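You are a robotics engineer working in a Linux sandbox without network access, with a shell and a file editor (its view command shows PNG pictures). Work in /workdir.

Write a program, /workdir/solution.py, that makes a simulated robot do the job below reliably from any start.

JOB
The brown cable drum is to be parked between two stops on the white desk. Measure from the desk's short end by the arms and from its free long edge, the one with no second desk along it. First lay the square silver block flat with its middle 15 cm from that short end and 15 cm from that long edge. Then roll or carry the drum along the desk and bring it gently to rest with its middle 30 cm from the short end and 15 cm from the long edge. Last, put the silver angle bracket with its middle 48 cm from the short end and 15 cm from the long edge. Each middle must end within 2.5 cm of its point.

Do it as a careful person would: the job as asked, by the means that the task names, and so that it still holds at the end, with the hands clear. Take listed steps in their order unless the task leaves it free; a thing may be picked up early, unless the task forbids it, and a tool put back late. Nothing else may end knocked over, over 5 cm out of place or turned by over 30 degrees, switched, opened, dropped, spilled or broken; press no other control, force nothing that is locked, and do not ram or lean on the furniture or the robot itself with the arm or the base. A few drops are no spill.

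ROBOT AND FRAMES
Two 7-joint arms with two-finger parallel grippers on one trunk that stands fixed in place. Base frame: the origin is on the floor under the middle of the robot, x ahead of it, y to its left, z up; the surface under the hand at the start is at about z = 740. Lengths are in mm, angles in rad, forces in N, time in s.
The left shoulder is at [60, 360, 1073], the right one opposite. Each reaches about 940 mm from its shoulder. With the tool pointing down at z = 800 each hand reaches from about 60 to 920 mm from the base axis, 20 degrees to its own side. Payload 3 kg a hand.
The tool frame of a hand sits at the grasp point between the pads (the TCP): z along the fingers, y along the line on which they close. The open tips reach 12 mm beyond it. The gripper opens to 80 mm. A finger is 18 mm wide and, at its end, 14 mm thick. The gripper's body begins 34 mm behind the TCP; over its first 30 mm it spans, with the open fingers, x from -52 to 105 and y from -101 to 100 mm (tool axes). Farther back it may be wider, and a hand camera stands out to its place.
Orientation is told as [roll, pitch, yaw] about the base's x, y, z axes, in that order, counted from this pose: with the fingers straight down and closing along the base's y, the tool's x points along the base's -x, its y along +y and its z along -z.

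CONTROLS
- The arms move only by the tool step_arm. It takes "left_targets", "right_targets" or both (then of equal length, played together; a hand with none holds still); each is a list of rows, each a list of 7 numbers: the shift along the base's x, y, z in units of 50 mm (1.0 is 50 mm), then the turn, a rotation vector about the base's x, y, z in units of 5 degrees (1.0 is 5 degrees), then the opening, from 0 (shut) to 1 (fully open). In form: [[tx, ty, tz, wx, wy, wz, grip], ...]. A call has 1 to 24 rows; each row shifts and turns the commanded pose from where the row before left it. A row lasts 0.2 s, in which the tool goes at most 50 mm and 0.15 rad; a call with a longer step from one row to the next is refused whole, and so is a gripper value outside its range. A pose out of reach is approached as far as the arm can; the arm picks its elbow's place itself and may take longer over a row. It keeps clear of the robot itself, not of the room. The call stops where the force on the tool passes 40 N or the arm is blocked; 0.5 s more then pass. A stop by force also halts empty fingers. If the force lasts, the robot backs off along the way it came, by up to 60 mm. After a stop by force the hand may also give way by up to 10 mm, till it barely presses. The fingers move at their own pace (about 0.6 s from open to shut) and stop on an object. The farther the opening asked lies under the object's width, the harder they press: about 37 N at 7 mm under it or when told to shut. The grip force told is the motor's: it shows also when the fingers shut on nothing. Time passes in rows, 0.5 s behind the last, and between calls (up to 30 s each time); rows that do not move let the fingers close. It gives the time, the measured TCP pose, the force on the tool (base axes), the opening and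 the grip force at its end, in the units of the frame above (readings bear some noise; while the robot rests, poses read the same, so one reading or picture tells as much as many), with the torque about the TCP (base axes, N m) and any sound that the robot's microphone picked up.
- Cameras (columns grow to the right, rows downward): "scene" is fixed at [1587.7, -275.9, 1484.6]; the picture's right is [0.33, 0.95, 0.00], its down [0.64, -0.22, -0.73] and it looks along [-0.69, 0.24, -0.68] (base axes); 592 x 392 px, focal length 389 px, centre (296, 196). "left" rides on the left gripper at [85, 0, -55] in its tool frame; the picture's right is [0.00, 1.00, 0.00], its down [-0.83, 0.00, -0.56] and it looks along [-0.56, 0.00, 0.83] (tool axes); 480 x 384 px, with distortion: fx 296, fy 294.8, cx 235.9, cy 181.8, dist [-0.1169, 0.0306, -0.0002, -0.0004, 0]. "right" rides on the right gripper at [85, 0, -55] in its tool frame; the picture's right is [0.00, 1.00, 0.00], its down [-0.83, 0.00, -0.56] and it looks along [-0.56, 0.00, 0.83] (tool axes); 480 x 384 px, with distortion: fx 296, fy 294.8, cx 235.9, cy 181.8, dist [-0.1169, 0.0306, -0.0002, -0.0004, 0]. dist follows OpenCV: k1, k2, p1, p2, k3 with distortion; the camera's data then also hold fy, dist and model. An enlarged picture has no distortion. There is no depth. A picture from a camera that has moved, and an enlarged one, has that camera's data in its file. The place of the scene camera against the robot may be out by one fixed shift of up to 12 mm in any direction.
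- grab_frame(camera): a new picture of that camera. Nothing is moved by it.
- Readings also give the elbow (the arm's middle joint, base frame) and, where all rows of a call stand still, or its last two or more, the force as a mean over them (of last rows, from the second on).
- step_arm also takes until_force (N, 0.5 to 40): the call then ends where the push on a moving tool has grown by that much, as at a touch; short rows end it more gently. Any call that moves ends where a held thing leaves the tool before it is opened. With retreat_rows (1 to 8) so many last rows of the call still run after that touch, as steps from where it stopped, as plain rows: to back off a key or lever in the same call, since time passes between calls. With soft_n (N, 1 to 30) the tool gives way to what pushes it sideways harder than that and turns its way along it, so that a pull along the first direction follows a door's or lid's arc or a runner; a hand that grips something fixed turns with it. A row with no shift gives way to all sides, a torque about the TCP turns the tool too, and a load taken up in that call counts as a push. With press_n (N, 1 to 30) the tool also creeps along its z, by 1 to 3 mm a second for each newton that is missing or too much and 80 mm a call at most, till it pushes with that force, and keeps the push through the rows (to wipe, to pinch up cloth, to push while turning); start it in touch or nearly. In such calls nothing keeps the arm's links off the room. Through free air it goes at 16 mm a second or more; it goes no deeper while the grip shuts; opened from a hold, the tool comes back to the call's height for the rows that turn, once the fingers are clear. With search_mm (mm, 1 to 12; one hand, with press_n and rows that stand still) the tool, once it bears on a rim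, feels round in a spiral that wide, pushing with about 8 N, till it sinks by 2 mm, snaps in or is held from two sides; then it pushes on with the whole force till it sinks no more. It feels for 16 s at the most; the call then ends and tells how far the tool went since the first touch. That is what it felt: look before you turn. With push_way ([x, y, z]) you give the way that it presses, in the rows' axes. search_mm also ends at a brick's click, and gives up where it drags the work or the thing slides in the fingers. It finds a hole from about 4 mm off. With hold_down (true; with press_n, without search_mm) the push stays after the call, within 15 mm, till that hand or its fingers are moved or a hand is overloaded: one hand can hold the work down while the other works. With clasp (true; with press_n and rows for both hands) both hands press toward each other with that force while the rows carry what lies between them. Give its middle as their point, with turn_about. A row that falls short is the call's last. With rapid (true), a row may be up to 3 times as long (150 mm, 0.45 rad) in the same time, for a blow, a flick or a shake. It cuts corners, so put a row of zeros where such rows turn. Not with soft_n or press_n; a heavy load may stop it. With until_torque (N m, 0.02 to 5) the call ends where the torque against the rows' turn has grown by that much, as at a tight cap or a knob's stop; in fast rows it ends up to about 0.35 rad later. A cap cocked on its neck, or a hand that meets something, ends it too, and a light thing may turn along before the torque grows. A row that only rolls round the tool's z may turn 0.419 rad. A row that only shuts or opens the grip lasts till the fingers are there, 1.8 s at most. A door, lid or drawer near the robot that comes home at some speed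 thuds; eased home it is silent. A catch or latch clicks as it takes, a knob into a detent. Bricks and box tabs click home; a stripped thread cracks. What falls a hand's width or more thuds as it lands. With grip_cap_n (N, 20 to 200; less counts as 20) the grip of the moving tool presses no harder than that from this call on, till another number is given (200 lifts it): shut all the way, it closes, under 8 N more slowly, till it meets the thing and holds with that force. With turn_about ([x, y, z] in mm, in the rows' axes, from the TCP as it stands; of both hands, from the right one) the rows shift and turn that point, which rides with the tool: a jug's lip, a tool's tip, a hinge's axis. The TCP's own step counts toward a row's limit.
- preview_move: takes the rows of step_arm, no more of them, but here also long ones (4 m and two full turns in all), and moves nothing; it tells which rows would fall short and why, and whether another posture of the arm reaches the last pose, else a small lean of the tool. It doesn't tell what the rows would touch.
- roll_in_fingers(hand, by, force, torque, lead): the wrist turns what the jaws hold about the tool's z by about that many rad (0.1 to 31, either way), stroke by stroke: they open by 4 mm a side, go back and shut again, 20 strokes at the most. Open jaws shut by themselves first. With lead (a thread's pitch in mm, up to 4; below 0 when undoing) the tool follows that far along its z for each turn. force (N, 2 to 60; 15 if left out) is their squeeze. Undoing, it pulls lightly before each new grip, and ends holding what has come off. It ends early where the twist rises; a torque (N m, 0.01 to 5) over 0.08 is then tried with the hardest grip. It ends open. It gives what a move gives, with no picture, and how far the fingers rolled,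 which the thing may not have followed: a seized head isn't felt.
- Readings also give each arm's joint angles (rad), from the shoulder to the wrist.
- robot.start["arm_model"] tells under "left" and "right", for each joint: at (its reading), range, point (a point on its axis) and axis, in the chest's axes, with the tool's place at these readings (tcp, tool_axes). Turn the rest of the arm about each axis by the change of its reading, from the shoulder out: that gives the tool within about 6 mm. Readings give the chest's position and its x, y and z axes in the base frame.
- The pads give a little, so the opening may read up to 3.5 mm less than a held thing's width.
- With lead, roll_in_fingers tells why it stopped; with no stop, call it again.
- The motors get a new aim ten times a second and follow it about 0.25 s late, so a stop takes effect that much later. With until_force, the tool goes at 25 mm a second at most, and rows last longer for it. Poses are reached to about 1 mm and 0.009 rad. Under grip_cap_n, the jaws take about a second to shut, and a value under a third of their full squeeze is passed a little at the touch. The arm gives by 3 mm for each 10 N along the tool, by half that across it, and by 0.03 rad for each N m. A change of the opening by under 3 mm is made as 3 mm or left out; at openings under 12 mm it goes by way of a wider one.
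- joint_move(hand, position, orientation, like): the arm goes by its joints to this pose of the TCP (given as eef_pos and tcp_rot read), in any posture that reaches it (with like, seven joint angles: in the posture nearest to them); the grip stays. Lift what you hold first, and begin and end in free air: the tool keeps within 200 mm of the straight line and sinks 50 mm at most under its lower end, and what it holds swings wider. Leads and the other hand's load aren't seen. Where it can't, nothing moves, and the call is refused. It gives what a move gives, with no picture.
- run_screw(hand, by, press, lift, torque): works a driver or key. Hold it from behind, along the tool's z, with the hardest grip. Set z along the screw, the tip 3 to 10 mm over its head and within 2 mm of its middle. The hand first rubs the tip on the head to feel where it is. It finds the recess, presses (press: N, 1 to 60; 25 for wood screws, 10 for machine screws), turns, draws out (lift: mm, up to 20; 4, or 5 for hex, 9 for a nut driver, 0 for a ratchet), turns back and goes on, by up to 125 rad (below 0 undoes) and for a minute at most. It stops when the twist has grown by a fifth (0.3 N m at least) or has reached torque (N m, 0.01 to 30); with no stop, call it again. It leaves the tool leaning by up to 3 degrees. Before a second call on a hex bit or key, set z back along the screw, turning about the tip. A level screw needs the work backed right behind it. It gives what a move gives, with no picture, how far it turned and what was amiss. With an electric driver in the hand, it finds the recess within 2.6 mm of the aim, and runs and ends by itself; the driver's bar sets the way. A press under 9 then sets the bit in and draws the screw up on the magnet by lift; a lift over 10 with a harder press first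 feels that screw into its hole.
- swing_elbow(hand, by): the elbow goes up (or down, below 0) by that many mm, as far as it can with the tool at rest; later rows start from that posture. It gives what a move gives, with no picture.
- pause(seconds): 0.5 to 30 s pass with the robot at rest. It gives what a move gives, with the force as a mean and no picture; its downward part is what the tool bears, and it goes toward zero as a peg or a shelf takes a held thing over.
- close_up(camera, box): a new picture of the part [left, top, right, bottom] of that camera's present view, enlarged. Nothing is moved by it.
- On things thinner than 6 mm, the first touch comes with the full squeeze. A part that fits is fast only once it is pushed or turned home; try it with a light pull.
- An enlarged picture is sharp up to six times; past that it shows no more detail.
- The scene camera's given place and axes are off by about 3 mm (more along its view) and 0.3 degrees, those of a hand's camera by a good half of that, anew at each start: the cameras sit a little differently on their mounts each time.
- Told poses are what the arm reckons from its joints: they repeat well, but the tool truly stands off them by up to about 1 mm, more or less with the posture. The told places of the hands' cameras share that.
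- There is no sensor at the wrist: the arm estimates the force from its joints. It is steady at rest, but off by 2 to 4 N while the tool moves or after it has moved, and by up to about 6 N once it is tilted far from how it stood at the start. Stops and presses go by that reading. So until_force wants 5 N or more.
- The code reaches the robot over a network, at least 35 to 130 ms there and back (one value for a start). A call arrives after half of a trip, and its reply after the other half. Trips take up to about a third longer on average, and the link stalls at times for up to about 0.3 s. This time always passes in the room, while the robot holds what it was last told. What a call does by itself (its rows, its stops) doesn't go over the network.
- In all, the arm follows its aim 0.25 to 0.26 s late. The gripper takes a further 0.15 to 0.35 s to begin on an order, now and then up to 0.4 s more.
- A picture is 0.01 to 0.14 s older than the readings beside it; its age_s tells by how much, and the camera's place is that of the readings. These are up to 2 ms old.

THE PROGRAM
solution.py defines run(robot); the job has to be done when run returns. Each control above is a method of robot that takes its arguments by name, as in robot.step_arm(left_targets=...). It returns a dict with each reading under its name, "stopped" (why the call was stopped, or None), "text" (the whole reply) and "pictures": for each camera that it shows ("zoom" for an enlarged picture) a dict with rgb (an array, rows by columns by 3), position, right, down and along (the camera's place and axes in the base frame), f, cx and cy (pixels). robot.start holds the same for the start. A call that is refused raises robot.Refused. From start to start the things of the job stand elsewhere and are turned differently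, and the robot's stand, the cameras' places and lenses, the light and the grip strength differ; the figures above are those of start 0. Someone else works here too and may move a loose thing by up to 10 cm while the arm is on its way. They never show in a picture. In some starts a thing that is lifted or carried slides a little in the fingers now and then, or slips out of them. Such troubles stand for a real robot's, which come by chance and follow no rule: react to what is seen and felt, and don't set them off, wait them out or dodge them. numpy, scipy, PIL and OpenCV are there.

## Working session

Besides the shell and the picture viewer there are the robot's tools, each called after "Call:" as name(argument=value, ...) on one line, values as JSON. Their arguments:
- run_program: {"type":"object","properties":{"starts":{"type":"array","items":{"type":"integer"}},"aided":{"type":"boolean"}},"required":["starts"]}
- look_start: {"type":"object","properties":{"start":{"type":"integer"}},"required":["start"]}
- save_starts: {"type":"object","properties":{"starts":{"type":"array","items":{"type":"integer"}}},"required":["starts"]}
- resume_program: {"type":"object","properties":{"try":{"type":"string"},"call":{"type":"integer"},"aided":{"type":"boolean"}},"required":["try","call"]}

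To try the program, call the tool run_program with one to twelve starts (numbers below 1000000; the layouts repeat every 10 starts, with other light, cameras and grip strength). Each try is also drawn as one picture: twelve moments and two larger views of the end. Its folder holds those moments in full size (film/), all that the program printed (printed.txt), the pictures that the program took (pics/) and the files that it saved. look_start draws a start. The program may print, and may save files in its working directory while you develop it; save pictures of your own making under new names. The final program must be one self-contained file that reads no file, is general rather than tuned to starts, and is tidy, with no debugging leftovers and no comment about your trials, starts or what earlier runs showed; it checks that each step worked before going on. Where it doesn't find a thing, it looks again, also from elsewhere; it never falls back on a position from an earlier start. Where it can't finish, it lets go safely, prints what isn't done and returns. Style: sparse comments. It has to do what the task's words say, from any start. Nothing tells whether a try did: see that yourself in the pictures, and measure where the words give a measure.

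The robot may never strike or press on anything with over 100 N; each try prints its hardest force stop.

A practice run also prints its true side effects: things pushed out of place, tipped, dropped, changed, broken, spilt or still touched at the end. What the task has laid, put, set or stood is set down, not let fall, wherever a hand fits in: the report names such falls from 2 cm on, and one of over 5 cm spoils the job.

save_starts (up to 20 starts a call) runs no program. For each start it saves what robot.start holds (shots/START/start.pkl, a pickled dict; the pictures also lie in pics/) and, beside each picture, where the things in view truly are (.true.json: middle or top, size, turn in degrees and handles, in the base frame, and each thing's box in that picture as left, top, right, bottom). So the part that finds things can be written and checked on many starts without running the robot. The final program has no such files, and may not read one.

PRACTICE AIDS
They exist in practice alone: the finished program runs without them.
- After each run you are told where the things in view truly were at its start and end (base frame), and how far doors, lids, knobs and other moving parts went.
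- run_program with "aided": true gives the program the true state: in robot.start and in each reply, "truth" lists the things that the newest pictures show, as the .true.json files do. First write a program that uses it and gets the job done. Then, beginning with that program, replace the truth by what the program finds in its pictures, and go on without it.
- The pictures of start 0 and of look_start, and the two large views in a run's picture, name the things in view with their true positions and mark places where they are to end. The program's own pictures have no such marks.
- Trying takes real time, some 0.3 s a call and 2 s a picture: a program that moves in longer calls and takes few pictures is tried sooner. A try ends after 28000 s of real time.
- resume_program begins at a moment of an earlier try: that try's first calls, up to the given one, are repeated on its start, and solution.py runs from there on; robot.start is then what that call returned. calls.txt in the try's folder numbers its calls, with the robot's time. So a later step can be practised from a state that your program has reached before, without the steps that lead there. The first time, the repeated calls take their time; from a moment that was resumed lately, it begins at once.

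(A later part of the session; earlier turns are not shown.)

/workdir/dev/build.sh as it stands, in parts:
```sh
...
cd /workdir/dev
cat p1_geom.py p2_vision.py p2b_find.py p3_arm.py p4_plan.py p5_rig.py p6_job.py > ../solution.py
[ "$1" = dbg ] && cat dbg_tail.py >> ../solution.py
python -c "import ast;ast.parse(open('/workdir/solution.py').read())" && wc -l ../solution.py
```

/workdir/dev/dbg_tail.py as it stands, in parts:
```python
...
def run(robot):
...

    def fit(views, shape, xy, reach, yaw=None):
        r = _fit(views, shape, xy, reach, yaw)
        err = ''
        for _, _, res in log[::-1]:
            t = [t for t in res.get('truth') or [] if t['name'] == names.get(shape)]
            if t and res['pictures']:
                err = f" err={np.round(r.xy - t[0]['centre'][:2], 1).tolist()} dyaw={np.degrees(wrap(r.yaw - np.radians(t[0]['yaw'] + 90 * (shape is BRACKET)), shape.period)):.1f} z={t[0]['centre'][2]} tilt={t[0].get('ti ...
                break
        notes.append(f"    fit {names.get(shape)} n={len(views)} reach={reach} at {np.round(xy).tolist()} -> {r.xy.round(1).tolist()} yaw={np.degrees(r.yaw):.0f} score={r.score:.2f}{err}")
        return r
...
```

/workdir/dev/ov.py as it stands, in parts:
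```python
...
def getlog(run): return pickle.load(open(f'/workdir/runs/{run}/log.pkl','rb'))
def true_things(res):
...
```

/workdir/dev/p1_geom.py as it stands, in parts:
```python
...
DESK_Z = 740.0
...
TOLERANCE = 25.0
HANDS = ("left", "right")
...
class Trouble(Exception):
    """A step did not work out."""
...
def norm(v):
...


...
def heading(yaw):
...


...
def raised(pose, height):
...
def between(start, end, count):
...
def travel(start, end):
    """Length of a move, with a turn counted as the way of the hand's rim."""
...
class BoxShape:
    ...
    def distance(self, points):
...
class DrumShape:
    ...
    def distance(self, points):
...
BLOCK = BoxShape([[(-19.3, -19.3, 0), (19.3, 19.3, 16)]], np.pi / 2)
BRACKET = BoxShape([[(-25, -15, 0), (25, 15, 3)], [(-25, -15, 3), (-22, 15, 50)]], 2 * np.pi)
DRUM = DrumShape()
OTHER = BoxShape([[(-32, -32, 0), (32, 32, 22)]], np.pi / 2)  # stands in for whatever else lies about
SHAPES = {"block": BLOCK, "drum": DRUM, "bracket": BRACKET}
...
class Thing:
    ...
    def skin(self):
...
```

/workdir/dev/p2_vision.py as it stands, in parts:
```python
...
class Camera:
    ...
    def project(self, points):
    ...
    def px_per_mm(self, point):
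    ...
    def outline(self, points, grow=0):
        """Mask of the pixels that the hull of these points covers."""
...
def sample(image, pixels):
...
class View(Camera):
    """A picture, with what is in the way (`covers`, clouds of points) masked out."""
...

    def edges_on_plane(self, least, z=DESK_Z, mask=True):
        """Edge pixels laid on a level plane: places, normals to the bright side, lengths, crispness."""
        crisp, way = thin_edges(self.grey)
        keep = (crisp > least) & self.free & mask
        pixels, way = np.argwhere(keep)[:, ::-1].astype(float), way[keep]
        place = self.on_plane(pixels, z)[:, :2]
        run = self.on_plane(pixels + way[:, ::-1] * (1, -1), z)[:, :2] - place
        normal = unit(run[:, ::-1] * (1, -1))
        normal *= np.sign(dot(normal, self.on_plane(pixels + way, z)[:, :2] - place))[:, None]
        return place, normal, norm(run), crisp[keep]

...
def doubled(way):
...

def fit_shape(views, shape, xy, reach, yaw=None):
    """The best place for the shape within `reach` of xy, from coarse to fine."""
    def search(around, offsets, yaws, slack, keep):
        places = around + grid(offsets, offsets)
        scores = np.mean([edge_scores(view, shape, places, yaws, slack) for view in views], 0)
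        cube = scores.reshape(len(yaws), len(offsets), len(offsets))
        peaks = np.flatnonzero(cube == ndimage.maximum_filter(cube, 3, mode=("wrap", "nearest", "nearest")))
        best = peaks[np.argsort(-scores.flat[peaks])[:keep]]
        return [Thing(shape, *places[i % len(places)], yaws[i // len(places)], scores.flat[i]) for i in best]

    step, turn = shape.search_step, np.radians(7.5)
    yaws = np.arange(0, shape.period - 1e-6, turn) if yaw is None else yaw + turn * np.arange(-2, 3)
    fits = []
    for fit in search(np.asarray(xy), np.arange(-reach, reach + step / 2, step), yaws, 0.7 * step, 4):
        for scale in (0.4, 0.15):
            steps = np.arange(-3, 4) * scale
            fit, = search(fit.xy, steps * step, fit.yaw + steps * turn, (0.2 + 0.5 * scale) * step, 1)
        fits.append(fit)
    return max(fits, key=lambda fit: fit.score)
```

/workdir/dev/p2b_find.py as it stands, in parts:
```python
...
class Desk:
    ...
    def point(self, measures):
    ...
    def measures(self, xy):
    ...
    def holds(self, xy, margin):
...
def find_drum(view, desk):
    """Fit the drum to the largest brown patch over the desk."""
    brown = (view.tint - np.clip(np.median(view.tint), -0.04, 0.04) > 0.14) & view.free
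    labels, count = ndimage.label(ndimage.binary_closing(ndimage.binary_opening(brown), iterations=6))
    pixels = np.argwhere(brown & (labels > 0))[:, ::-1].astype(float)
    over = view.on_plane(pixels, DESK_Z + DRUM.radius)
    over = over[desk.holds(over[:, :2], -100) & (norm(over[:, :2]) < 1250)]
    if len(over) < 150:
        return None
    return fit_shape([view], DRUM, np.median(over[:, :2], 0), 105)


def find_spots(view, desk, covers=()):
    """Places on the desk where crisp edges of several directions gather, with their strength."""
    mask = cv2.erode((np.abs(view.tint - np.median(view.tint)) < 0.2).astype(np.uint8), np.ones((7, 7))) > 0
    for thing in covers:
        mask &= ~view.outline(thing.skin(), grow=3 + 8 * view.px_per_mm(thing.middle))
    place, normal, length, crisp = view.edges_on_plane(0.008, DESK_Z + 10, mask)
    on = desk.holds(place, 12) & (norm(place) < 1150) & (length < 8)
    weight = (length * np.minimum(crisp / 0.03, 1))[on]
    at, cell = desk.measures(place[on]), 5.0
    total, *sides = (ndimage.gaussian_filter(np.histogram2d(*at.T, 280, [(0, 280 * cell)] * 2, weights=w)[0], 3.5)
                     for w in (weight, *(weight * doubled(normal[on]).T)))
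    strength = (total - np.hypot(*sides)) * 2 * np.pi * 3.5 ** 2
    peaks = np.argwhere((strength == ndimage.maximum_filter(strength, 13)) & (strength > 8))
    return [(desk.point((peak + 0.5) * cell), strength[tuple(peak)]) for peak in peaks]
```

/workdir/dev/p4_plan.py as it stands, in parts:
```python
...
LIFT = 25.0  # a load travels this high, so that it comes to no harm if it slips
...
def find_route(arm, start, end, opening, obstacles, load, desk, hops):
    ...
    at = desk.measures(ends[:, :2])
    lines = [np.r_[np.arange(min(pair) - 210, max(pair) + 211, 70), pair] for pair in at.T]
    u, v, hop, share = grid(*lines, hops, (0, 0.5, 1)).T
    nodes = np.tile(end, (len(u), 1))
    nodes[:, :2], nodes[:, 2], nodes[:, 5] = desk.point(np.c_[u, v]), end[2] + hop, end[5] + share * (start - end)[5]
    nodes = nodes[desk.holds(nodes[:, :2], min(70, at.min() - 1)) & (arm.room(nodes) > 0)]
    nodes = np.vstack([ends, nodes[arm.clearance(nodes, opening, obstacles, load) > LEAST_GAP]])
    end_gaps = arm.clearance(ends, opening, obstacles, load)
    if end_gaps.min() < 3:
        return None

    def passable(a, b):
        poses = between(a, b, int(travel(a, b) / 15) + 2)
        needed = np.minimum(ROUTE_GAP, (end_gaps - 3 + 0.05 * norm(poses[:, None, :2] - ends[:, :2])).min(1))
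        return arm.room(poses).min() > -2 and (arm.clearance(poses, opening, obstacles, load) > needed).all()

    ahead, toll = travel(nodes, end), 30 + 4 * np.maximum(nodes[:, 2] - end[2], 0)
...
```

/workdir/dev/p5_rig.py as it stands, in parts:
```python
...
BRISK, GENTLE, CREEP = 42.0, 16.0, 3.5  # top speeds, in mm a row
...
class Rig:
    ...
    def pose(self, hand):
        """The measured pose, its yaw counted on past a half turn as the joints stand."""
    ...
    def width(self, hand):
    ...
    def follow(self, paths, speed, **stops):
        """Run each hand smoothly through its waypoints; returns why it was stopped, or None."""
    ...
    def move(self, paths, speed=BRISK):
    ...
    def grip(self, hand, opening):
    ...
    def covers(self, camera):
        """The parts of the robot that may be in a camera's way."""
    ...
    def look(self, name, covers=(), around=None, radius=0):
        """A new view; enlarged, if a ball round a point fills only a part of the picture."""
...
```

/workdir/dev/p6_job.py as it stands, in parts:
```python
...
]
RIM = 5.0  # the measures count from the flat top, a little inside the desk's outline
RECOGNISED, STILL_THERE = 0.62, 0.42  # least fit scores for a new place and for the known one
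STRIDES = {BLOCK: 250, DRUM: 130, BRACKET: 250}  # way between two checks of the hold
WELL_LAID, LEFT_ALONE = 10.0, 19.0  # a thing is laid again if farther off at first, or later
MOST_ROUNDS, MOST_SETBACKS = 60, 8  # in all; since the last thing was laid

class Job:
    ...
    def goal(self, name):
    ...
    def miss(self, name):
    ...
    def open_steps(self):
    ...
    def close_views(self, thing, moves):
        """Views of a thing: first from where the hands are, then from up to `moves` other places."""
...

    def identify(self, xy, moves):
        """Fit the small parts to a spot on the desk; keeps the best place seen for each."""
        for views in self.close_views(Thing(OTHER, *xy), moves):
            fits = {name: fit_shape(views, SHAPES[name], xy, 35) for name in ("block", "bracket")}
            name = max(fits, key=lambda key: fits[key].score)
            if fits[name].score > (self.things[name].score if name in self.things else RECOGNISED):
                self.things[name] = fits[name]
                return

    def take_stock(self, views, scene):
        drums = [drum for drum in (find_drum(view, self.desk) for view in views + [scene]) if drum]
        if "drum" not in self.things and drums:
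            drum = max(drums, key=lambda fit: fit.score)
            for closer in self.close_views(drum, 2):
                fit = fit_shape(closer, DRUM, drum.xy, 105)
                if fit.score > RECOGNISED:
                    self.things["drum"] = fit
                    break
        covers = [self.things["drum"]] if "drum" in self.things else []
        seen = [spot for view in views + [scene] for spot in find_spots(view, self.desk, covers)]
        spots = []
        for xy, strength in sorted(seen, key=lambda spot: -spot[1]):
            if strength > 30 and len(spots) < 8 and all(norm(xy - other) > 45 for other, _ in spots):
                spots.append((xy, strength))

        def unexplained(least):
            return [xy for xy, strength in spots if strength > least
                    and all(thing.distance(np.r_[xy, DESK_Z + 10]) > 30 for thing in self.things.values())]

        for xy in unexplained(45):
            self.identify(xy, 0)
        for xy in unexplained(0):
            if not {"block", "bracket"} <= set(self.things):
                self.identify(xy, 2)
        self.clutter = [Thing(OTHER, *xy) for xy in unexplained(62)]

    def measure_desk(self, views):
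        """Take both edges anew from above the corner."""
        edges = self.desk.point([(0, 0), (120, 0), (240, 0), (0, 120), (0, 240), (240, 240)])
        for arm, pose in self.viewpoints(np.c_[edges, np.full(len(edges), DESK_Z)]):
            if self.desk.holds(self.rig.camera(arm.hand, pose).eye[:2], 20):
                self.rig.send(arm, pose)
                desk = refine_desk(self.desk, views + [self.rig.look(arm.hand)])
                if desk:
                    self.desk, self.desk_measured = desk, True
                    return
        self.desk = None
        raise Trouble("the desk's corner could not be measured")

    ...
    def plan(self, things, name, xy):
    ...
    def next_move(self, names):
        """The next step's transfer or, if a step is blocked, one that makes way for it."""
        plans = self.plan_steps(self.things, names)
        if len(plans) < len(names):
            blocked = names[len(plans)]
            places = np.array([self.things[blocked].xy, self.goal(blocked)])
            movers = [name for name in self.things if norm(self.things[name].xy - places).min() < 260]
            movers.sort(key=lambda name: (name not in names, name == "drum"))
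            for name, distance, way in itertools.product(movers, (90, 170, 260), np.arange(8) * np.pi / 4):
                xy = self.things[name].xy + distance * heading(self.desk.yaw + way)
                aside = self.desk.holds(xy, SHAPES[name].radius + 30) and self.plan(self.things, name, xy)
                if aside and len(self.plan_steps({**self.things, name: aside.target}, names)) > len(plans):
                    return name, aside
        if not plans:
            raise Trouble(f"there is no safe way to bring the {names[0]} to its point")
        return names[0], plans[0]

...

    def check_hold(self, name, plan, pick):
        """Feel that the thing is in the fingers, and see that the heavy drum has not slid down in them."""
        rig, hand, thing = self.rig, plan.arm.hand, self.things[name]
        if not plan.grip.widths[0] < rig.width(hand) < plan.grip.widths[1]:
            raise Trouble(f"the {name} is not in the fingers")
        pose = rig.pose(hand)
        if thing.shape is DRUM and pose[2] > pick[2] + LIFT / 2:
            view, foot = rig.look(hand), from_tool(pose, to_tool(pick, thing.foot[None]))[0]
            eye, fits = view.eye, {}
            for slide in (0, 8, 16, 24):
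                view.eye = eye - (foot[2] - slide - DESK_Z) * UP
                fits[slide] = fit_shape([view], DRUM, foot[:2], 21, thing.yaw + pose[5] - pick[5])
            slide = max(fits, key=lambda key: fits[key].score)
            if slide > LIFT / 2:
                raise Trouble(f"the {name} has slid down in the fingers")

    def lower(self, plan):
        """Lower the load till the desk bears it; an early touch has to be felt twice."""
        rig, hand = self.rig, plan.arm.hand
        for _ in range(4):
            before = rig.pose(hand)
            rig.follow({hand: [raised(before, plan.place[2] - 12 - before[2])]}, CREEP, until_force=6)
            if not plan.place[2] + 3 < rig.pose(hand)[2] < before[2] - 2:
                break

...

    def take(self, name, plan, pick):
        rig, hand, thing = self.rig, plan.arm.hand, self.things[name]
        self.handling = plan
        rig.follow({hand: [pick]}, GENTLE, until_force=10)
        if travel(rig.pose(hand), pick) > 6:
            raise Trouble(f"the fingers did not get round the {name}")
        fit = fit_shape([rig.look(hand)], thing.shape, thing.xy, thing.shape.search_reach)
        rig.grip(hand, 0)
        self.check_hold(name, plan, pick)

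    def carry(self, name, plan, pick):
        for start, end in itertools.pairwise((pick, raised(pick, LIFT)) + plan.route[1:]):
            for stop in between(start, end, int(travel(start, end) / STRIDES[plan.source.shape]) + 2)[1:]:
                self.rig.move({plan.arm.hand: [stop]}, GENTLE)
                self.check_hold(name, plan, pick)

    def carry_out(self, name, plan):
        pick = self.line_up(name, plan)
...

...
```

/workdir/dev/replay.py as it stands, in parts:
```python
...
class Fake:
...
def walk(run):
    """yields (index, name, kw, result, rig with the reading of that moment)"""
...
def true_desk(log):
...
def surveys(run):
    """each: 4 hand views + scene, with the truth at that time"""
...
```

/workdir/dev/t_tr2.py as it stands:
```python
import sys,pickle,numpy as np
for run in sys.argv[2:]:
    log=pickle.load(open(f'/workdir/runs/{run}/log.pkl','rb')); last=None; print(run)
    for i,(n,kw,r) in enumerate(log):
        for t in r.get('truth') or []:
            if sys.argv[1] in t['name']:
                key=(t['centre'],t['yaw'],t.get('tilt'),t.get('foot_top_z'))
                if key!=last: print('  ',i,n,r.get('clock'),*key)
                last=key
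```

```bash
cd /workdir/dev && grep -n -B5 -A2 "left the tool; the commanded pose is now the measured one)" ../runs/014_start51/notes.txt | cut -c1-250 | sed 's/q=\[[^]]*\]//' ; grep -n -B12 "not in the fingers" ../runs/014_start51/notes.txt | cut -c1-250 | sed 's/q=\[[^]]*\]//'; python t_tr2.py "motor mount block" 014_start51 | cut -c1-1500
```

```text
41-[24] t=31.1 right n=6 [693, -135, 754] [0, 0, 43] F=[0.7, 1.2, 1.1] w=65.9 g=0.1  10 stop=None
42-[25] grab_frame {'camera': 'right'}
43-    fit motor mount block n=1 reach=30 at [694.0, -135.0] -> [692.8, -135.5] yaw=44 score=0.79 err=[-0.2, 0.5] dyaw=0.9 z=748.0 tilt=0
44-[26] t=33.1 right n=4 [693, -135, 754] [0, 0, 43] F=[0.6, 0.9, 1.3] w=39.6 g=36.9   stop=None
45-[27] t=34.5 right n=3 [694, -135, 780] [0, 0, 43] F=[-0.1, 0.7, -1.2] w=29.5 g=0.2   stop=stopped in row 3 (right hand): the held thing left the tool; the commanded pose is now the measured one
46:>>> Looking again: a move was stopped (stopped in row 3 (right hand): the held thing left the tool; the commanded pose is now the measured one).
47-[28] t=36.3 right n=6 [693, -135, 835] [0, 0, 43] F=[-1.2, 1.0, 0.6] w=0.0 g=26.3   stop=None
48-[29] t=38.3 right n=4 [693, -135, 835] [0, 0, 43] F=[-1.3, 1.0, 0.7] w=66.2 g=0.0   stop=None
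--
131-[75] grab_frame {'camera': 'right'}
132-    fit motor mount block n=1 reach=30 at [668.0, -69.0] -> [667.6, -69.1] yaw=62 score=0.80 err=[0.6, 0.9] dyaw=0.9 z=748.0 tilt=0
133-[76] t=91.2 right n=4 [667, -70, 757] [0, -10, 62] F=[0.6, 1.4, -0.1] w=39.2 g=37.0   stop=None
134-[77] t=92.4 right n=3 [667, -70, 780] [0, -10, 62] F=[0.4, 0.5, -1.0] w=39.2 g=37.5   stop=None
135-[78] t=94.8 right n=13 [678, -167, 781] [0, -10, 73] F=[0.1, 1.8, -1.1] w=2.2 g=0.0   stop=stopped in row 9 (right hand): the held thing left the tool; the commanded pose is now the measured one
136:>>> Looking again: a move was stopped (stopped in row 9 (right hand): the held thing left the tool; the commanded pose is now the measured one).
137-[79] t=96.6 right n=6 [674, -176, 835] [0, -10, 73] F=[0.3, 2.1, -0.5] w=0.0 g=28.7   stop=None
138-[80] t=98.6 right n=4 [674, -176, 835] [0, -10, 73] F=[0.4, 2.0, -0.3] w=65.5 g=0.1   stop=None
--
221-[128] t=156.5 right n=6 [684, -140, 754] [0, 0, 51] F=[0.2, 1.0, 0.2] w=66.2 g=0.0  10 stop=None
222-[129] grab_frame {'camera': 'right'}
223-    fit motor mount block n=1 reach=30 at [685.0, -141.0] -> [685.1, -139.9] yaw=52 score=0.72 err=[0.1, 1.1] dyaw=-0.2 z=748.0 tilt=0
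224-[130] t=158.5 right n=4 [684, -140, 754] [0, 0, 51] F=[0.1, 1.1, 0.2] w=39.6 g=37.0   stop=None
225-[131] t=159.8 right n=3 [685, -140, 780] [0, 0, 51] F=[0.1, 0.9, 0.6] w=0.0 g=24.1   stop=stopped in row 3 (right hand): the held thing left the tool; the commanded pose is now the measured one
226:>>> Looking again: a move was stopped (stopped in row 3 (right hand): the held thing left the tool; the commanded pose is now the measured one).
227-[132] t=161.6 right n=6 [684, -141, 835] [0, 0, 51] F=[-0.2, 1.2, 0.6] w=0.0 g=24.3   stop=None
228-[133] t=163.6 right n=4 [684, -141, 834] [0, 0, 51] F=[-0.3, 1.3, 0.7] w=65.5 g=0.0   stop=None
--
266-[155] grab_frame {'camera': 'right'}
267-    fit motor mount block n=1 reach=30 at [687.0, -141.0] -> [687.4, -141.4] yaw=51 score=0.72 err=[0.4, 1.6] dyaw=-0.6 z=748.0 tilt=0
268-[156] t=188.9 right n=4 [687, -142, 754] [0, 0, 52] F=[0.1, 1.3, 0.2] w=39.6 g=37.2   stop=None
269-[157] t=190.1 right n=3 [688, -141, 780] [0, 0, 52] F=[1.0, 1.6, 0.0] w=40.3 g=0.0   stop=None
270-[158] t=190.6 right n=11 [687, -142, 779] [0, 0, 52] F=[0.4, 0.9, 0.0] w=15.1 g=0.0   stop=stopped in row 1 (right hand): the held thing left the tool; the commanded pose is now the measured one
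271:>>> Looking again: a move was stopped (stopped in row 1 (right hand): the held thing left the tool; the commanded pose is now the measured one).
272-[159] t=192.4 right n=6 [687, -142, 834] [0, 0, 52] F=[0.0, 0.8, 0.4] w=0.0 g=25.8   stop=None
273-[160] t=194.4 right n=4 [687, -142, 834] [0, 0, 52] F=[0.0, 0.6, 0.3] w=65.9 g=0.1   stop=None
--
311-[182] grab_frame {'camera': 'right'}
312-    fit motor mount block n=1 reach=30 at [685.0, -142.0] -> [685.4, -140.9] yaw=49 score=0.75 err=[0.4, 1.1] dyaw=0.1 z=748.0 tilt=0
313-[183] t=219.6 right n=4 [685, -142, 754] [0, 0, 50] F=[1.1, 1.4, 0.0] w=39.6 g=36.9   stop=None
314-[184] t=220.8 right n=3 [686, -142, 780] [0, 0, 50] F=[0.3, 1.0, 0.9] w=39.6 g=37.0   stop=None
315-[185] t=222.5 right n=12 [688, -194, 780] [0, 0, 61] F=[0.3, 0.6, 1.4] w=29.5 g=0.1   stop=stopped in row 7 (right hand): the held thing left the tool; the commanded pose is now the measured one
316:>>> Looking again: a move was stopped (stopped in row 7 (right hand): the held thing left the tool; the commanded pose is now the measured one).
317-[186] t=224.3 right n=6 [688, -194, 835] [0, 0, 61] F=[0.3, 1.6, 1.0] w=0.0 g=26.2   stop=None
318-[187] t=226.3 right n=4 [688, -194, 835] [0, 0, 61] F=[0.3, 1.6, 0.9] w=66.2 g=0.0   stop=None
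170-    fit angle bracket n=1 reach=30 at [670.0, 338.0] -> [670.6, 332.1] yaw=46 score=0.72 err=[0.6, -2.9] dyaw=2.1 z=765.0 tilt=0
171-[98] close_up {'camera': 'right', 'box': [147, 10, 325, 152]}
172-    fit motor mount block n=1 reach=30 at [679.0, -136.0] -> [680.0, -134.4] yaw=74 score=0.79 err=[2.0, 0.6] dyaw=-0.1 z=748.0 tilt=0
173-[99] t=121.1 right n=7 [679, -136, 810] [0, 0, 74] F=[-0.7, 1.3, 2.1] w=65.5 g=0.1   stop=None
174-[100] close_up {'camera': 'right', 'box': [49, 44, 417, 338]}
175-    fit motor mount block n=1 reach=30 at [680.0, -134.0] -> [679.0, -134.4] yaw=74 score=0.81 err=[1.0, 0.6] dyaw=-0.1 z=748.0 tilt=0
176-[101] t=122.3 right n=2 [679, -134, 809] [0, 0, 74] F=[-0.8, 0.9, 1.5] w=65.5 g=0.1   stop=None
177-[102] t=125.1 right n=6 [679, -134, 755] [0, 0, 74] F=[-0.1, 1.2, 1.7] w=65.5 g=0.0  10 stop=None
178-[103] grab_frame {'camera': 'right'}
179-    fit motor mount block n=1 reach=30 at [679.0, -134.0] -> [678.3, -134.8] yaw=74 score=0.87 err=[0.3, 0.2] dyaw=-0.1 z=748.0 tilt=0
180-[104] t=127.2 right n=4 [679, -134, 755] [0, 0, 74] F=[0.1, 1.1, 1.3] w=39.6 g=37.6   stop=None
181-[105] t=128.4 right n=3 [679, -135, 779] [0, 0, 74] F=[-0.1, 2.1, 0.3] w=30.2 g=0.1   stop=None
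182:>>> Looking again: the block is not in the fingers.
014_start51
   0 start 0.0 [693.0, -136.0, 748.0] -47.0 0 [740.0, 756.0]
   27 step_arm 34.5 [688.0, -135.0, 748.0] -29.0 0 [740.0, 756.0]
   47 step_arm 59.8 [670.0, -79.0, 748.0] -29.0 0 [740.0, 756.0]
   48 close_up None [667.0, -70.0, 748.0] -29.0 0 [740.0, 756.0]
   76 step_arm 91.2 [668.0, -70.0, 748.0] -28.0 0 [740.0, 756.0]
   77 step_arm 92.4 [668.0, -70.0, 772.0] -28.0 0 [764.0, 780.0]
   78 step_arm 94.8 [678.0, -135.0, 748.0] -16.0 0 [740.0, 756.0]
   104 step_arm 127.2 [679.0, -135.0, 748.0] -16.0 0 [740.0, 756.0]
   105 step_arm 128.4 [684.0, -141.0, 748.0] -38.0 1 [740.0, 756.0]
   106 step_arm 128.8 [685.0, -141.0, 748.0] -38.0 0 [740.0, 756.0]
   131 step_arm 159.8 [687.0, -143.0, 748.0] -38.0 0 [740.0, 756.0]
   157 step_arm 190.1 [686.0, -143.0, 752.0] -38.0 8 [741.0, 764.0]
   158 step_arm 190.6 [685.0, -142.0, 748.0] -41.0 0 [740.0, 756.0]
   183 step_arm 219.6 [685.0, -143.0, 748.0] -41.0 0 [740.0, 756.0]
   184 step_arm 220.8 [686.0, -142.0, 773.0] -41.0 0 [765.0, 781.0]
   185 step_arm 222.5 [689.0, -166.0, 748.0] -31.0 0 [740.0, 756.0]
   210 step_arm 254.2 [690.0, -167.0, 748.0] -31.0 0 [740.0, 756.0]
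   211 step_arm 255.3 [689.0, -166.0, 773.0] -31.0 0 [765.0, 781.0]
   212 step_arm 259.3 [696.0, -340.0, 773.0] 0.0 1 [764.0, 781.0]
   213 step_arm 262.2 [697.0, -339.0, 748.0] 0.0 0 [740.0, 756.0]
```

```bash
cd /workdir/dev && cat > t_slide.py <<'EOF'
import glob,re,sys
rows=[]
for p in sorted(sum([glob.glob(f'/workdir/runs/{a}*/notes.txt') for a in sys.argv[1:]],[])):
    L=[l for l in open(p) if 'fit cable drum n=1 reach=21' in l]
    for i in range(0,len(L),4):
        sc=[float(re.search(r'score=([\d.]+)',l)[1]) for l in L[i:i+4]]
        z=re.search(r' z=([\d.]+)',L[i])[1]
        rows.append((max(sc[:2])-max(sc[2:]),p.split('/')[3],sc,z))
rows.sort()
print(len(rows))
for r in rows[:25]: print(f'{r[0]:.2f}',*r[1:])
EOF
python t_slide.py 008 009 014
cat > t_iou.py <<'EOF'
from replay import *
for path in sorted(sum([glob.glob(f'/workdir/runs/{p}*/log.pkl') for p in sys.argv[1:]],[])):
    run=path.split('/')[3]; ref=None; line=[]
    for i,n,kw,r,rig in walk(run):
        if n=='grab_frame' and kw['camera'] in HANDS:
            h=kw['camera']
            if 59<rig.width(h)<65 and rig.reading[h+'_grasp_force']>20:
                v=View(r['pictures'][h],rig.covers(h)); m=(v.tint>0.14)&v.free
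                t=[t for t in r['truth'] if t['name']=='cable drum'][0]
                if ref is None: ref=m; line.append('|')
                line.append(f"{(m&ref).sum()/(m|ref).sum():.2f}({m.mean():.2f},{rig.pose(h)[2]-t['centre'][2]:.0f})")
            else: ref=None
    print(run,*line)
EOF
python t_iou.py 008 009 014
```

```text
100
-0.22 009_start37 [0.41, 0.41, 0.46, 0.63] 839.0
-0.21 014_start37 [0.42, 0.37, 0.44, 0.63] 838.0
-0.20 009_start49 [0.32, 0.34, 0.42, 0.54] 838.0
0.04 009_start46 [0.37, 0.36, 0.33, 0.25] 863.0
0.05 009_start43 [0.48, 0.45, 0.36, 0.43] 862.0
0.06 009_start41 [0.56, 0.57, 0.51, 0.4] 864.0
0.07 009_start46 [0.41, 0.38, 0.34, 0.26] 863.0
0.07 009_start44 [0.53, 0.5, 0.41, 0.46] 862.0
0.08 009_start46 [0.43, 0.35, 0.35, 0.28] 863.0
0.08 009_start41 [0.56, 0.52, 0.48, 0.4] 863.0
0.09 009_start39 [0.55, 0.57, 0.44, 0.48] 862.0
0.09 009_start39 [0.57, 0.58, 0.47, 0.49] 862.0
0.09 014_start57 [0.57, 0.57, 0.42, 0.48] 863.0
0.09 009_start41 [0.56, 0.56, 0.47, 0.4] 864.0
0.10 009_start49 [0.57, 0.56, 0.44, 0.47] 865.0
0.10 014_start50 [0.56, 0.62, 0.5, 0.52] 863.0
0.10 014_start50 [0.61, 0.58, 0.5, 0.51] 863.0
0.10 014_start54 [0.58, 0.51, 0.48, 0.43] 862.0
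0.10 009_start40 [0.53, 0.49, 0.43, 0.41] 863.0
0.10 009_start40 [0.54, 0.49, 0.44, 0.4] 863.0
0.10 009_start44 [0.53, 0.47, 0.43, 0.41] 862.0
0.10 014_start56 [0.45, 0.38, 0.33, 0.35] 863.0
0.11 009_start44 [0.53, 0.57, 0.46, 0.45] 862.0
0.11 009_start48 [0.57, 0.55, 0.46, 0.43] 863.0
0.11 009_start46 [0.43, 0.4, 0.32, 0.29] 863.0
008_start31
008_start32
008_start33
008_start34
008_start35
008_start36
008_start37
008_start38
008_start39
009_start37 | 1.00(0.14,97) | 1.00(0.21,70) 0.99(0.21,70) 0.99(0.21,71) | 1.00(0.21,70) 0.99(0.21,70) | 1.00(0.21,69) 0.98(0.21,69) | 1.00(0.21,70) 0.99(0.21,70)
009_start39 | 1.00(0.20,72)
009_start40 | 1.00(0.24,71) 0.86(0.25,72) 0.85(0.24,71)
009_start41 | 1.00(0.23,72) 0.98(0.23,72) 0.99(0.23,72)
009_start42 | 1.00(0.21,70) 0.99(0.21,70) 0.99(0.21,70) 0.98(0.21,70)
009_start43 | 1.00(0.30,75) 0.98(0.30,75) 0.97(0.30,74) 0.96(0.29,74)
009_start44 | 1.00(0.20,72) 0.98(0.20,72) 0.96(0.20,72)
009_start45 | 1.00(0.25,72) 0.98(0.24,72) 0.97(0.24,71)
009_start46
009_start47 | 1.00(0.22,70) 0.98(0.22,70) 0.98(0.22,70)
009_start48 | 1.00(0.22,71) 0.98(0.21,71) 0.98(0.21,71)
009_start49 | 1.00(0.20,71) 0.17(0.13,98) | 1.00(0.20,69) 0.99(0.20,69) 0.99(0.20,69) 0.99(0.20,70) 0.98(0.20,69) 0.96(0.20,69)
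014_start37 | 1.00(0.14,98) | 1.00(0.21,71) 0.99(0.21,71) 0.99(0.21,71)
014_start46 | 1.00(0.30,72) 0.98(0.30,71) 0.98(0.30,71) 0.97(0.30,71)
014_start49 | 1.00(0.20,71) 0.99(0.20,70) 0.98(0.20,70) 0.98(0.20,71) 0.98(0.20,71) 0.96(0.20,70)
014_start50 | 1.00(0.22,71) 0.90(0.23,70) 0.89(0.23,71)
014_start51 | 1.00(0.25,72) 0.99(0.25,72) 0.98(0.25,72)
014_start52 | 1.00(0.21,70) 0.99(0.21,70) 0.99(0.21,71) 0.99(0.21,71)
014_start53 | 1.00(0.31,74) 0.98(0.31,74) 0.97(0.31,74) 0.97(0.31,74)
014_start54 | 1.00(0.21,72) 0.98(0.21,71) | 1.00(0.21,71) 0.97(0.21,71) 0.97(0.21,70)
014_start55 | 1.00(0.25,72) 0.99(0.25,71) 0.99(0.25,72)
014_start56 | 1.00(0.29,71) 0.98(0.29,72) 0.98(0.29,72) 0.97(0.29,71)
014_start57 | 1.00(0.20,71) 0.97(0.20,71) 0.97(0.20,72)
014_start58 | 1.00(0.25,70) 0.87(0.22,70) 0.88(0.23,71)
```

```bash
cd /workdir/dev && python - <<'EOF'
s=open('p2_vision.py').read()
s=s.replace('''    def edges_on_plane(self''','''    def brown(self, least=0.14):
        return (self.tint - np.clip(np.median(self.tint), -0.04, 0.04) > least) & self.free

    def edges_on_plane(self''')
s=s.replace('def fit_shape(views, shape, xy, reach, yaw=None):','def fit_shape(views, shape, xy, reach):')
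s=s.replace('''    yaws = np.arange(0, shape.period - 1e-6, turn) if yaw is None else yaw + turn * np.arange(-2, 3)
    fits = []
''','''    yaws, fits = np.arange(0, shape.period - 1e-6, turn), []
''')
open('p2_vision.py','w').write(s)

s=open('p2b_find.py').read()
s=s.replace('''    brown = (view.tint - np.clip(np.median(view.tint), -0.04, 0.04) > 0.14) & view.free
    labels, count = ndimage.label(ndimage.binary_closing(ndimage.binary_opening(brown), iterations=6))
    pixels = np.argwhere(brown & (labels > 0))[:, ::-1].astype(float)
''','''    pixels = np.argwhere(ndimage.binary_opening(view.brown()))[:, ::-1].astype(float)
''').replace('"""Fit the drum to the largest brown patch over the desk."""','"""Fit the drum to what is brown over the desk."""')
old=s[s.index('def find_spots'):]
s=s.replace(old,'''def edge_clusters(view, desk, mask):
    """Places on the desk where crisp edges of several directions gather, with their strength."""
    plain = cv2.erode((np.abs(view.tint - np.median(view.tint)) < 0.2).astype(np.uint8), np.ones((7, 7))) > 0
    place, normal, length, crisp = view.edges_on_plane(0.008, DESK_Z + 10, mask & plain)
    on = desk.holds(place, 12) & (norm(place) < 1150) & (length < 8)
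    weight = (length * np.minimum(crisp / 0.03, 1))[on]
    at, cell = desk.measures(place[on]), 5.0
    total, *sides = (ndimage.gaussian_filter(np.histogram2d(*at.T, 280, [(0, 280 * cell)] * 2, weights=w)[0], 3.5)
                     for w in (weight, *(weight * doubled(normal[on]).T)))
    strength = (total - np.hypot(*sides)) * 2 * np.pi * 3.5 ** 2
    peaks = np.argwhere((strength == ndimage.maximum_filter(strength, 13)) & (strength > 8))
    return [(desk.point((peak + 0.5) * cell), strength[tuple(peak)]) for peak in peaks]


def find_spots(views, desk, drum):
    """Where small things may lie, likeliest first: (place, strength in the best view, mean over the views)."""
    masks = [view.free & ~view.outline(drum.skin(), 3 + 8 * view.px_per_mm(drum.middle)) if drum else view.free
             for view in views]
    clusters = [edge_clusters(view, desk, mask) for view, mask in zip(views, masks)]
    spots = []
    for xy, best in sorted(itertools.chain(*clusters), key=lambda cluster: -cluster[1]):
        if best > 30 and all(norm(xy - spot[0]) > 45 for spot in spots):
            votes = []
            for view, mask, found in zip(views, masks, clusters):
                vote = max([strength for at, strength in found if norm(at - xy) < 45], default=0)
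                if sample(mask.astype(np.float32), view.project(Thing(OTHER, *xy).skin())).mean() > 0.9 or vote > 30:
                    votes.append(vote)
            spots.append((xy, best, np.mean(votes)))
    return sorted(spots, key=lambda spot: -spot[2])[:8]

''')
open('p2b_find.py','w').write(s)

s=open('p6_job.py').read()
old=s[s.index('        covers = [self.things["drum"]] if'):s.index('    def measure_desk')]
s=s.replace(old,'''        spots = find_spots(views + [scene], self.desk, self.things.get("drum"))

        def unexplained(xy):
            return all(thing.distance(np.r_[xy, DESK_Z + 10]) > 30 for thing in self.things.values())

        for xy, best, _ in spots:
            if best > 45 and unexplained(xy):
                self.identify(xy, 0)
        for xy, _, _ in spots:
            if unexplained(xy) and not {"block", "bracket"} <= set(self.things):
                self.identify(xy, 2)
        self.clutter = [Thing(OTHER, *xy) for xy, _, mean in spots if mean > 50 and unexplained(xy)]

''')
old=s[s.index('    def check_hold'):s.index('    def lower(')]
s=s.replace(old,'''    def check_hold(self, name, plan, patch=None):
        """Feel that the thing is in the fingers, and see that the drum still covers its patch of the picture."""
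        rig, hand = self.rig, plan.arm.hand
        if not plan.grip.widths[0] < rig.width(hand) < plan.grip.widths[1]:
            raise Trouble(f"the {name} is not in the fingers")
        if patch is not None and np.sum(rig.look(hand).brown(0.1) & patch) < 0.7 * patch.sum():
            raise Trouble(f"the {name} has slid in the fingers")

''')
old=s[s.index('    def take(self'):s.index('    def carry_out(')]
s=s.replace(old,'''    def take(self, name, plan, pick):
        rig, hand = self.rig, plan.arm.hand
        self.handling = plan
        rig.follow({hand: [pick]}, GENTLE, until_force=10)
        if travel(rig.pose(hand), pick) > 6:
            raise Trouble(f"the fingers did not get round the {name}")
        rig.grip(hand, 0)
        self.check_hold(name, plan)

    def carry(self, name, plan, pick):
        patch = self.rig.look(plan.arm.hand).brown(0.16) if name == "drum" else None
        for start, end in itertools.pairwise((pick, raised(pick, LIFT)) + plan.route[1:]):
            for stop in between(start, end, int(travel(start, end) / STRIDES[name]) + 2)[1:]:
                self.rig.move({plan.arm.hand: [stop]}, GENTLE)
                self.check_hold(name, plan, patch)

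''')
s=s.replace('STRIDES = {BLOCK: 250, DRUM: 130, BRACKET: 250}','STRIDES = {"block": 250, "drum": 110, "bracket": 250}')
s=s.replace('MOST_ROUNDS, MOST_SETBACKS = 60, 8 ','MOST_ROUNDS, MOST_SETBACKS = 80, 15 ')
s=s.replace('''                aside = self.desk.holds(xy, SHAPES[name].radius + 30) and self.plan(self.things, name, xy)
''','''                spare = self.desk.holds(xy, SHAPES[name].radius + 30) and norm(xy - self.goal(name)) > 3 * TOLERANCE
                aside = spare and self.plan(self.things, name, xy)
''')
open('p6_job.py','w').write(s)
s=open('dbg_tail.py').read()
s=s.replace('def fit(views, shape, xy, reach, yaw=None):','def fit(views, shape, xy, reach):').replace('_fit(views, shape, xy, reach, yaw)','_fit(views, shape, xy, reach)')
open('dbg_tail.py','w').write(s)
EOF
cat > t_spots2.py <<'EOF'
from replay import *
for path in sorted(sum([glob.glob(f'/workdir/runs/{p}*/log.pkl') for p in sys.argv[1:]],[])):
    run=path.split('/')[3]; log=getlog(run); desk=true_desk(log)
    gear=[t for _,_,r in log for t in r.get('truth') or [] if t['name']=='nylon gear']
    for i,views,T in surveys(run):
        if gear: T['nylon gear']=gear[0]
        t=T['cable drum']; drum=Thing(DRUM,*t['centre'][:2],np.radians(t['yaw']))
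        d=[find_drum(v,desk) for v in views]; d=max([x for x in d if x],key=lambda f:f.score)
        line=[f'drum {norm(d.xy-drum.xy):.0f}/{d.score:.2f}']
        for xy,b,m in find_spots(views,desk,drum):
            lab=[n[:3] for n,t in T.items() if norm(xy-t['centre'][:2])<45 and n!='cable drum']
            line.append(f"{lab[0] if lab else '-'}:{b:.0f}/{m:.0f}")
        print(run,i,*line,flush=True)
        break
EOF
python t_spots2.py 008 009_start4 014
```

```text
008_start31 7 drum 3/0.84 nyl:111/101 mot:118/100 ang:121/91 -:47/16
008_start32 8 drum 2/0.82 mot:143/113 ang:117/95 nyl:95/95 -:45/22 -:47/16
008_start33 8 drum 3/0.82 mot:142/118 nyl:117/107 ang:109/98 -:64/64 -:43/43 -:43/43
008_start34 7 drum 2/0.85 mot:128/107 nyl:96/96 ang:93/80 -:51/25
008_start35 8 drum 1/0.84 mot:134/134 ang:110/105 nyl:111/82
008_start36 8 drum 4/0.79 ang:115/108 mot:127/105 nyl:113/103 -:57/57 -:36/36 -:40/20 -:34/17 -:34/11
008_start37 7 drum 1/0.82 mot:157/129 ang:106/92 nyl:116/92 -:30/10
008_start38 7 drum 3/0.82 mot:152/125 nyl:102/100 ang:98/93 -:44/22
008_start39 8 drum 5/0.80 mot:134/123 nyl:103/99 ang:113/97 -:34/11
009_start40 7 drum 3/0.83 ang:118/108 nyl:101/99 mot:120/86
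009_start41 7 drum 5/0.85 mot:129/109 nyl:114/98 ang:115/90
009_start42 7 drum 3/0.81 mot:132/119 nyl:90/84 ang:102/84 -:36/18
009_start43 8 drum 2/0.86 mot:149/116 ang:116/113 nyl:109/96 ang:44/15 -:35/12
009_start44 8 drum 1/0.83 nyl:115/97 mot:123/96 ang:89/81 -:43/21 -:39/13 -:36/12 -:36/12 -:36/12
009_start45 7 drum 2/0.82 mot:134/125 ang:106/103 nyl:111/95 -:58/19 -:32/16
009_start46 8 drum 6/0.77 mot:123/108 nyl:109/95 ang:113/89 -:41/20 -:31/16 -:31/16 -:31/10
009_start47 7 drum 2/0.82 ang:99/99 mot:105/98 nyl:84/69
009_start48 7 drum 1/0.85 mot:139/120 nyl:109/105 ang:84/84 ang:93/46 -:53/31 -:33/13 -:34/11 -:31/10
009_start49 7 drum 2/0.87 mot:136/133 nyl:114/106 ang:111/95 -:40/20 -:37/18
014_start37 7 drum 1/0.82 mot:157/129 ang:106/92 nyl:116/92 -:30/10
014_start46 8 drum 5/0.79 mot:121/106 ang:124/91 nyl:96/90 -:42/21 -:31/15 -:32/11
014_start49 7 drum 2/0.86 mot:140/132 nyl:117/107 ang:109/92 -:40/20 -:36/18
014_start50 7 drum 3/0.77 nyl:113/107 ang:108/103 mot:126/96 ang:47/49 -:36/12
014_start51 7 drum 2/0.83 ang:123/113 nyl:119/104 mot:132/103 -:46/23 -:37/19 -:36/12
014_start52 8 drum 3/0.80 mot:145/123 nyl:94/90 ang:124/84 ang:87/74 -:38/38 -:45/22 -:39/19 -:32/11
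014_start53 7 drum 2/0.84 mot:134/115 ang:109/86 nyl:97/80 -:44/44 -:44/15
014_start54 7 drum 4/0.83 mot:137/128 nyl:109/100 ang:100/49 ang:81/27 -:49/25 -:42/21 -:34/17 -:37/12
014_start55 7 drum 1/0.84 mot:140/134 ang:116/87 nyl:104/75
014_start56 7 drum 7/0.75 mot:119/111 nyl:100/96 ang:112/90
014_start57 8 drum 5/0.84 mot:133/124 ang:103/88 nyl:97/87 -:71/24 -:71/24
014_start58 7 drum 3/0.85 mot:160/127 ang:101/101 nyl:106/96 -:32/32 ang:58/29 -:33/23 -:31/15 -:31/15
```

```bash
cd /workdir/dev && python - <<'EOF'
s=open('p6_job.py').read()
old=s[s.index('    def identify(self'):s.index('    def take_stock')]
s=s.replace(old,'''    def identify(self, xy, moves):
        """Fit the small parts to a spot on the desk; keeps the best place seen for each."""
        before = dict(self.things)
        for views in self.close_views(Thing(OTHER, *xy), moves):
            fits = {name: fit_shape(views, SHAPES[name], xy, 40) for name in SMALL_PARTS}
            for name, fit in fits.items():
                rival = max(other.score for other in fits.values() if norm(other.xy - fit.xy) < 28)
                if rival == fit.score > (self.things[name].score if name in self.things else RECOGNISED):
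                    self.things[name] = fit
            if len(self.things) > len(before):
                return

''')
old=s[s.index('        def unexplained(xy):'):s.index('    def measure_desk')]
s=s.replace(old,'''        def gap(xy):
            return min([thing.distance(np.r_[xy, DESK_Z + 10]) for thing in self.things.values()], default=np.inf)

        for xy, best, _ in spots:
            if best > 45 and gap(xy) > 10:
                self.identify(xy, 0)
        for xy, _, _ in sorted(spots, key=lambda spot: gap(spot[0]) < 10):
            if not all(name in self.things for name in SMALL_PARTS):
                self.identify(xy, 2)
        self.clutter = [Thing(OTHER, *xy) for xy, _, mean in spots if mean > 50 and gap(xy) > 40]

''')
s=s.replace('''RIM = 5.0''','''SMALL_PARTS = ("block", "bracket")
RIM = 5.0''')
open('p6_job.py','w').write(s)
s=open('p4_plan.py').read()
s=s.replace('if end_gaps.min() < 3:','if end_gaps.min() < -4:')
open('p4_plan.py','w').write(s)
EOF
cat > t_rand.py <<'EOF'
from ov import *
from replay import Fake,true_desk
import time
mode,seed0,n=sys.argv[1],int(sys.argv[2]),int(sys.argv[3])
RUNS=['014_start50','014_start51','014_start52','014_start53','014_start54','014_start55','014_start56','014_start57','014_start58','014_start49']
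L=[]
for run in RUNS:
    log=getlog(run); T={}
    for _,_,r in log:
        for t in r.get('truth') or []: T.setdefault(t['name'],t)
    th={k:t for t in true_things({'truth':T.values()}) for k,s in SHAPES.items() if s is t.shape}
    L.append((log[0][2],true_desk(log),th,[Thing(OTHER,*T['nylon gear']['centre'][:2])]))
def free(t,others,desk,gap=2):
    return desk.holds(t.xy,45) and all(o.distance(t.skin()).min()>gap for o in others)
for seed in range(seed0,seed0+n):
    rng=np.random.default_rng(seed); start,desk,th,cl=L[seed%10]; th=dict(th)
    for name in (['block'] if mode=='block' else [rng.choice(list(th))] if mode=='any' else list(th)):
        for _ in range(200):
            t=th[name]; d=rng.uniform(40,100)*heading(rng.uniform(0,7)) if mode!='all' else rng.normal(0,90,2)
            t=replace(t,x=t.x+d[0],y=t.y+d[1],yaw=t.yaw+(rng.normal(0,0.2) if mode!='all' or name=='drum' else rng.uniform(0,7)))
            if free(t,[o for k,o in th.items() if k!=name]+cl,desk): th[name]=t; break
    job=Job(Fake(start)); job.desk,job.things,job.clutter=desk,dict(th),cl
    line=[]; t0=time.time()
    try:
        for _ in range(8):
            steps=job.open_steps()
            if not steps: break
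            name,plan=job.next_move(steps); job.things[name]=plan.target
            line.append(f"{name[:2]}{'' if job.miss(name)<1 else '*'}{plan.cost:.0f}")
        else: line.append('LOOP')
    except Trouble as e: line.append('FAIL '+str(e)[30:45]+' '+str({k:(*t.xy.round().tolist(),round(np.degrees(t.yaw))) for k,t in th.items()}))
    print(seed,*line,f'{time.time()-t0:.0f}s',flush=True)
EOF
(OMP_NUM_THREADS=1 timeout 560 python t_rand.py block 0 100 > r_block.txt &  OMP_NUM_THREADS=1 timeout 560 python t_rand.py any 100 100 > r_any.txt; wait); wc -l r_block.txt r_any.txt; grep -h "FAIL\|LOOP\|\*" r_block.txt r_any.txt
```

```text
 100 r_block.txt
  59 r_any.txt
 159 total
17 dr*1 bl1 dr1 br0 9s
26 dr*4 bl1 dr3 br0 10s
28 dr*1 bl0 dr1 br2 17s
34 dr*0 bl0 dr0 br2 15s
45 dr*0 bl2 dr2 br1 13s
46 FAIL the block to it {'block': (883.0, -29.0, -59), 'drum': (853.0, 101.0, 90), 'bracket': (747.0, 328.0, 55)} 11s
55 dr*0 bl4 dr2 br1 13s
56 dr*4 bl10 dr3 br0 8s
65 dr*2 bl3 dr2 br1 52s
67 dr*1 bl0 dr1 br0 9s
75 dr*2 bl0 dr2 br1 12s
76 dr*4 bl9 dr3 br0 7s
81 dr*0 bl0 dr2 br0 12s
84 dr*0 bl0 dr0 br2 13s
86 dr*4 bl4 dr3 br0 8s
95 dr*0 bl5 dr2 br1 38s
98 dr*1 bl0 dr1 br2 18s
105 dr*4 bl0 dr5 br1 69s
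116 FAIL the block to it {'block': (887.0, -40.0, -75), 'drum': (853.0, 101.0, 90), 'bracket': (747.0, 328.0, 55)} 12s
126 FAIL the block to it {'block': (888.0, -35.0, -29), 'drum': (853.0, 101.0, 90), 'bracket': (747.0, 328.0, 55)} 12s
135 bl*1 bl0 dr2 br1 22s
152 bl0 dr0 FAIL the bracket to  {'block': (571.0, 15.0, 46), 'drum': (617.0, -363.0, 0), 'bracket': (913.0, -164.0, 30)} 15s
155 dr*0 bl2 dr2 br1 14s
```

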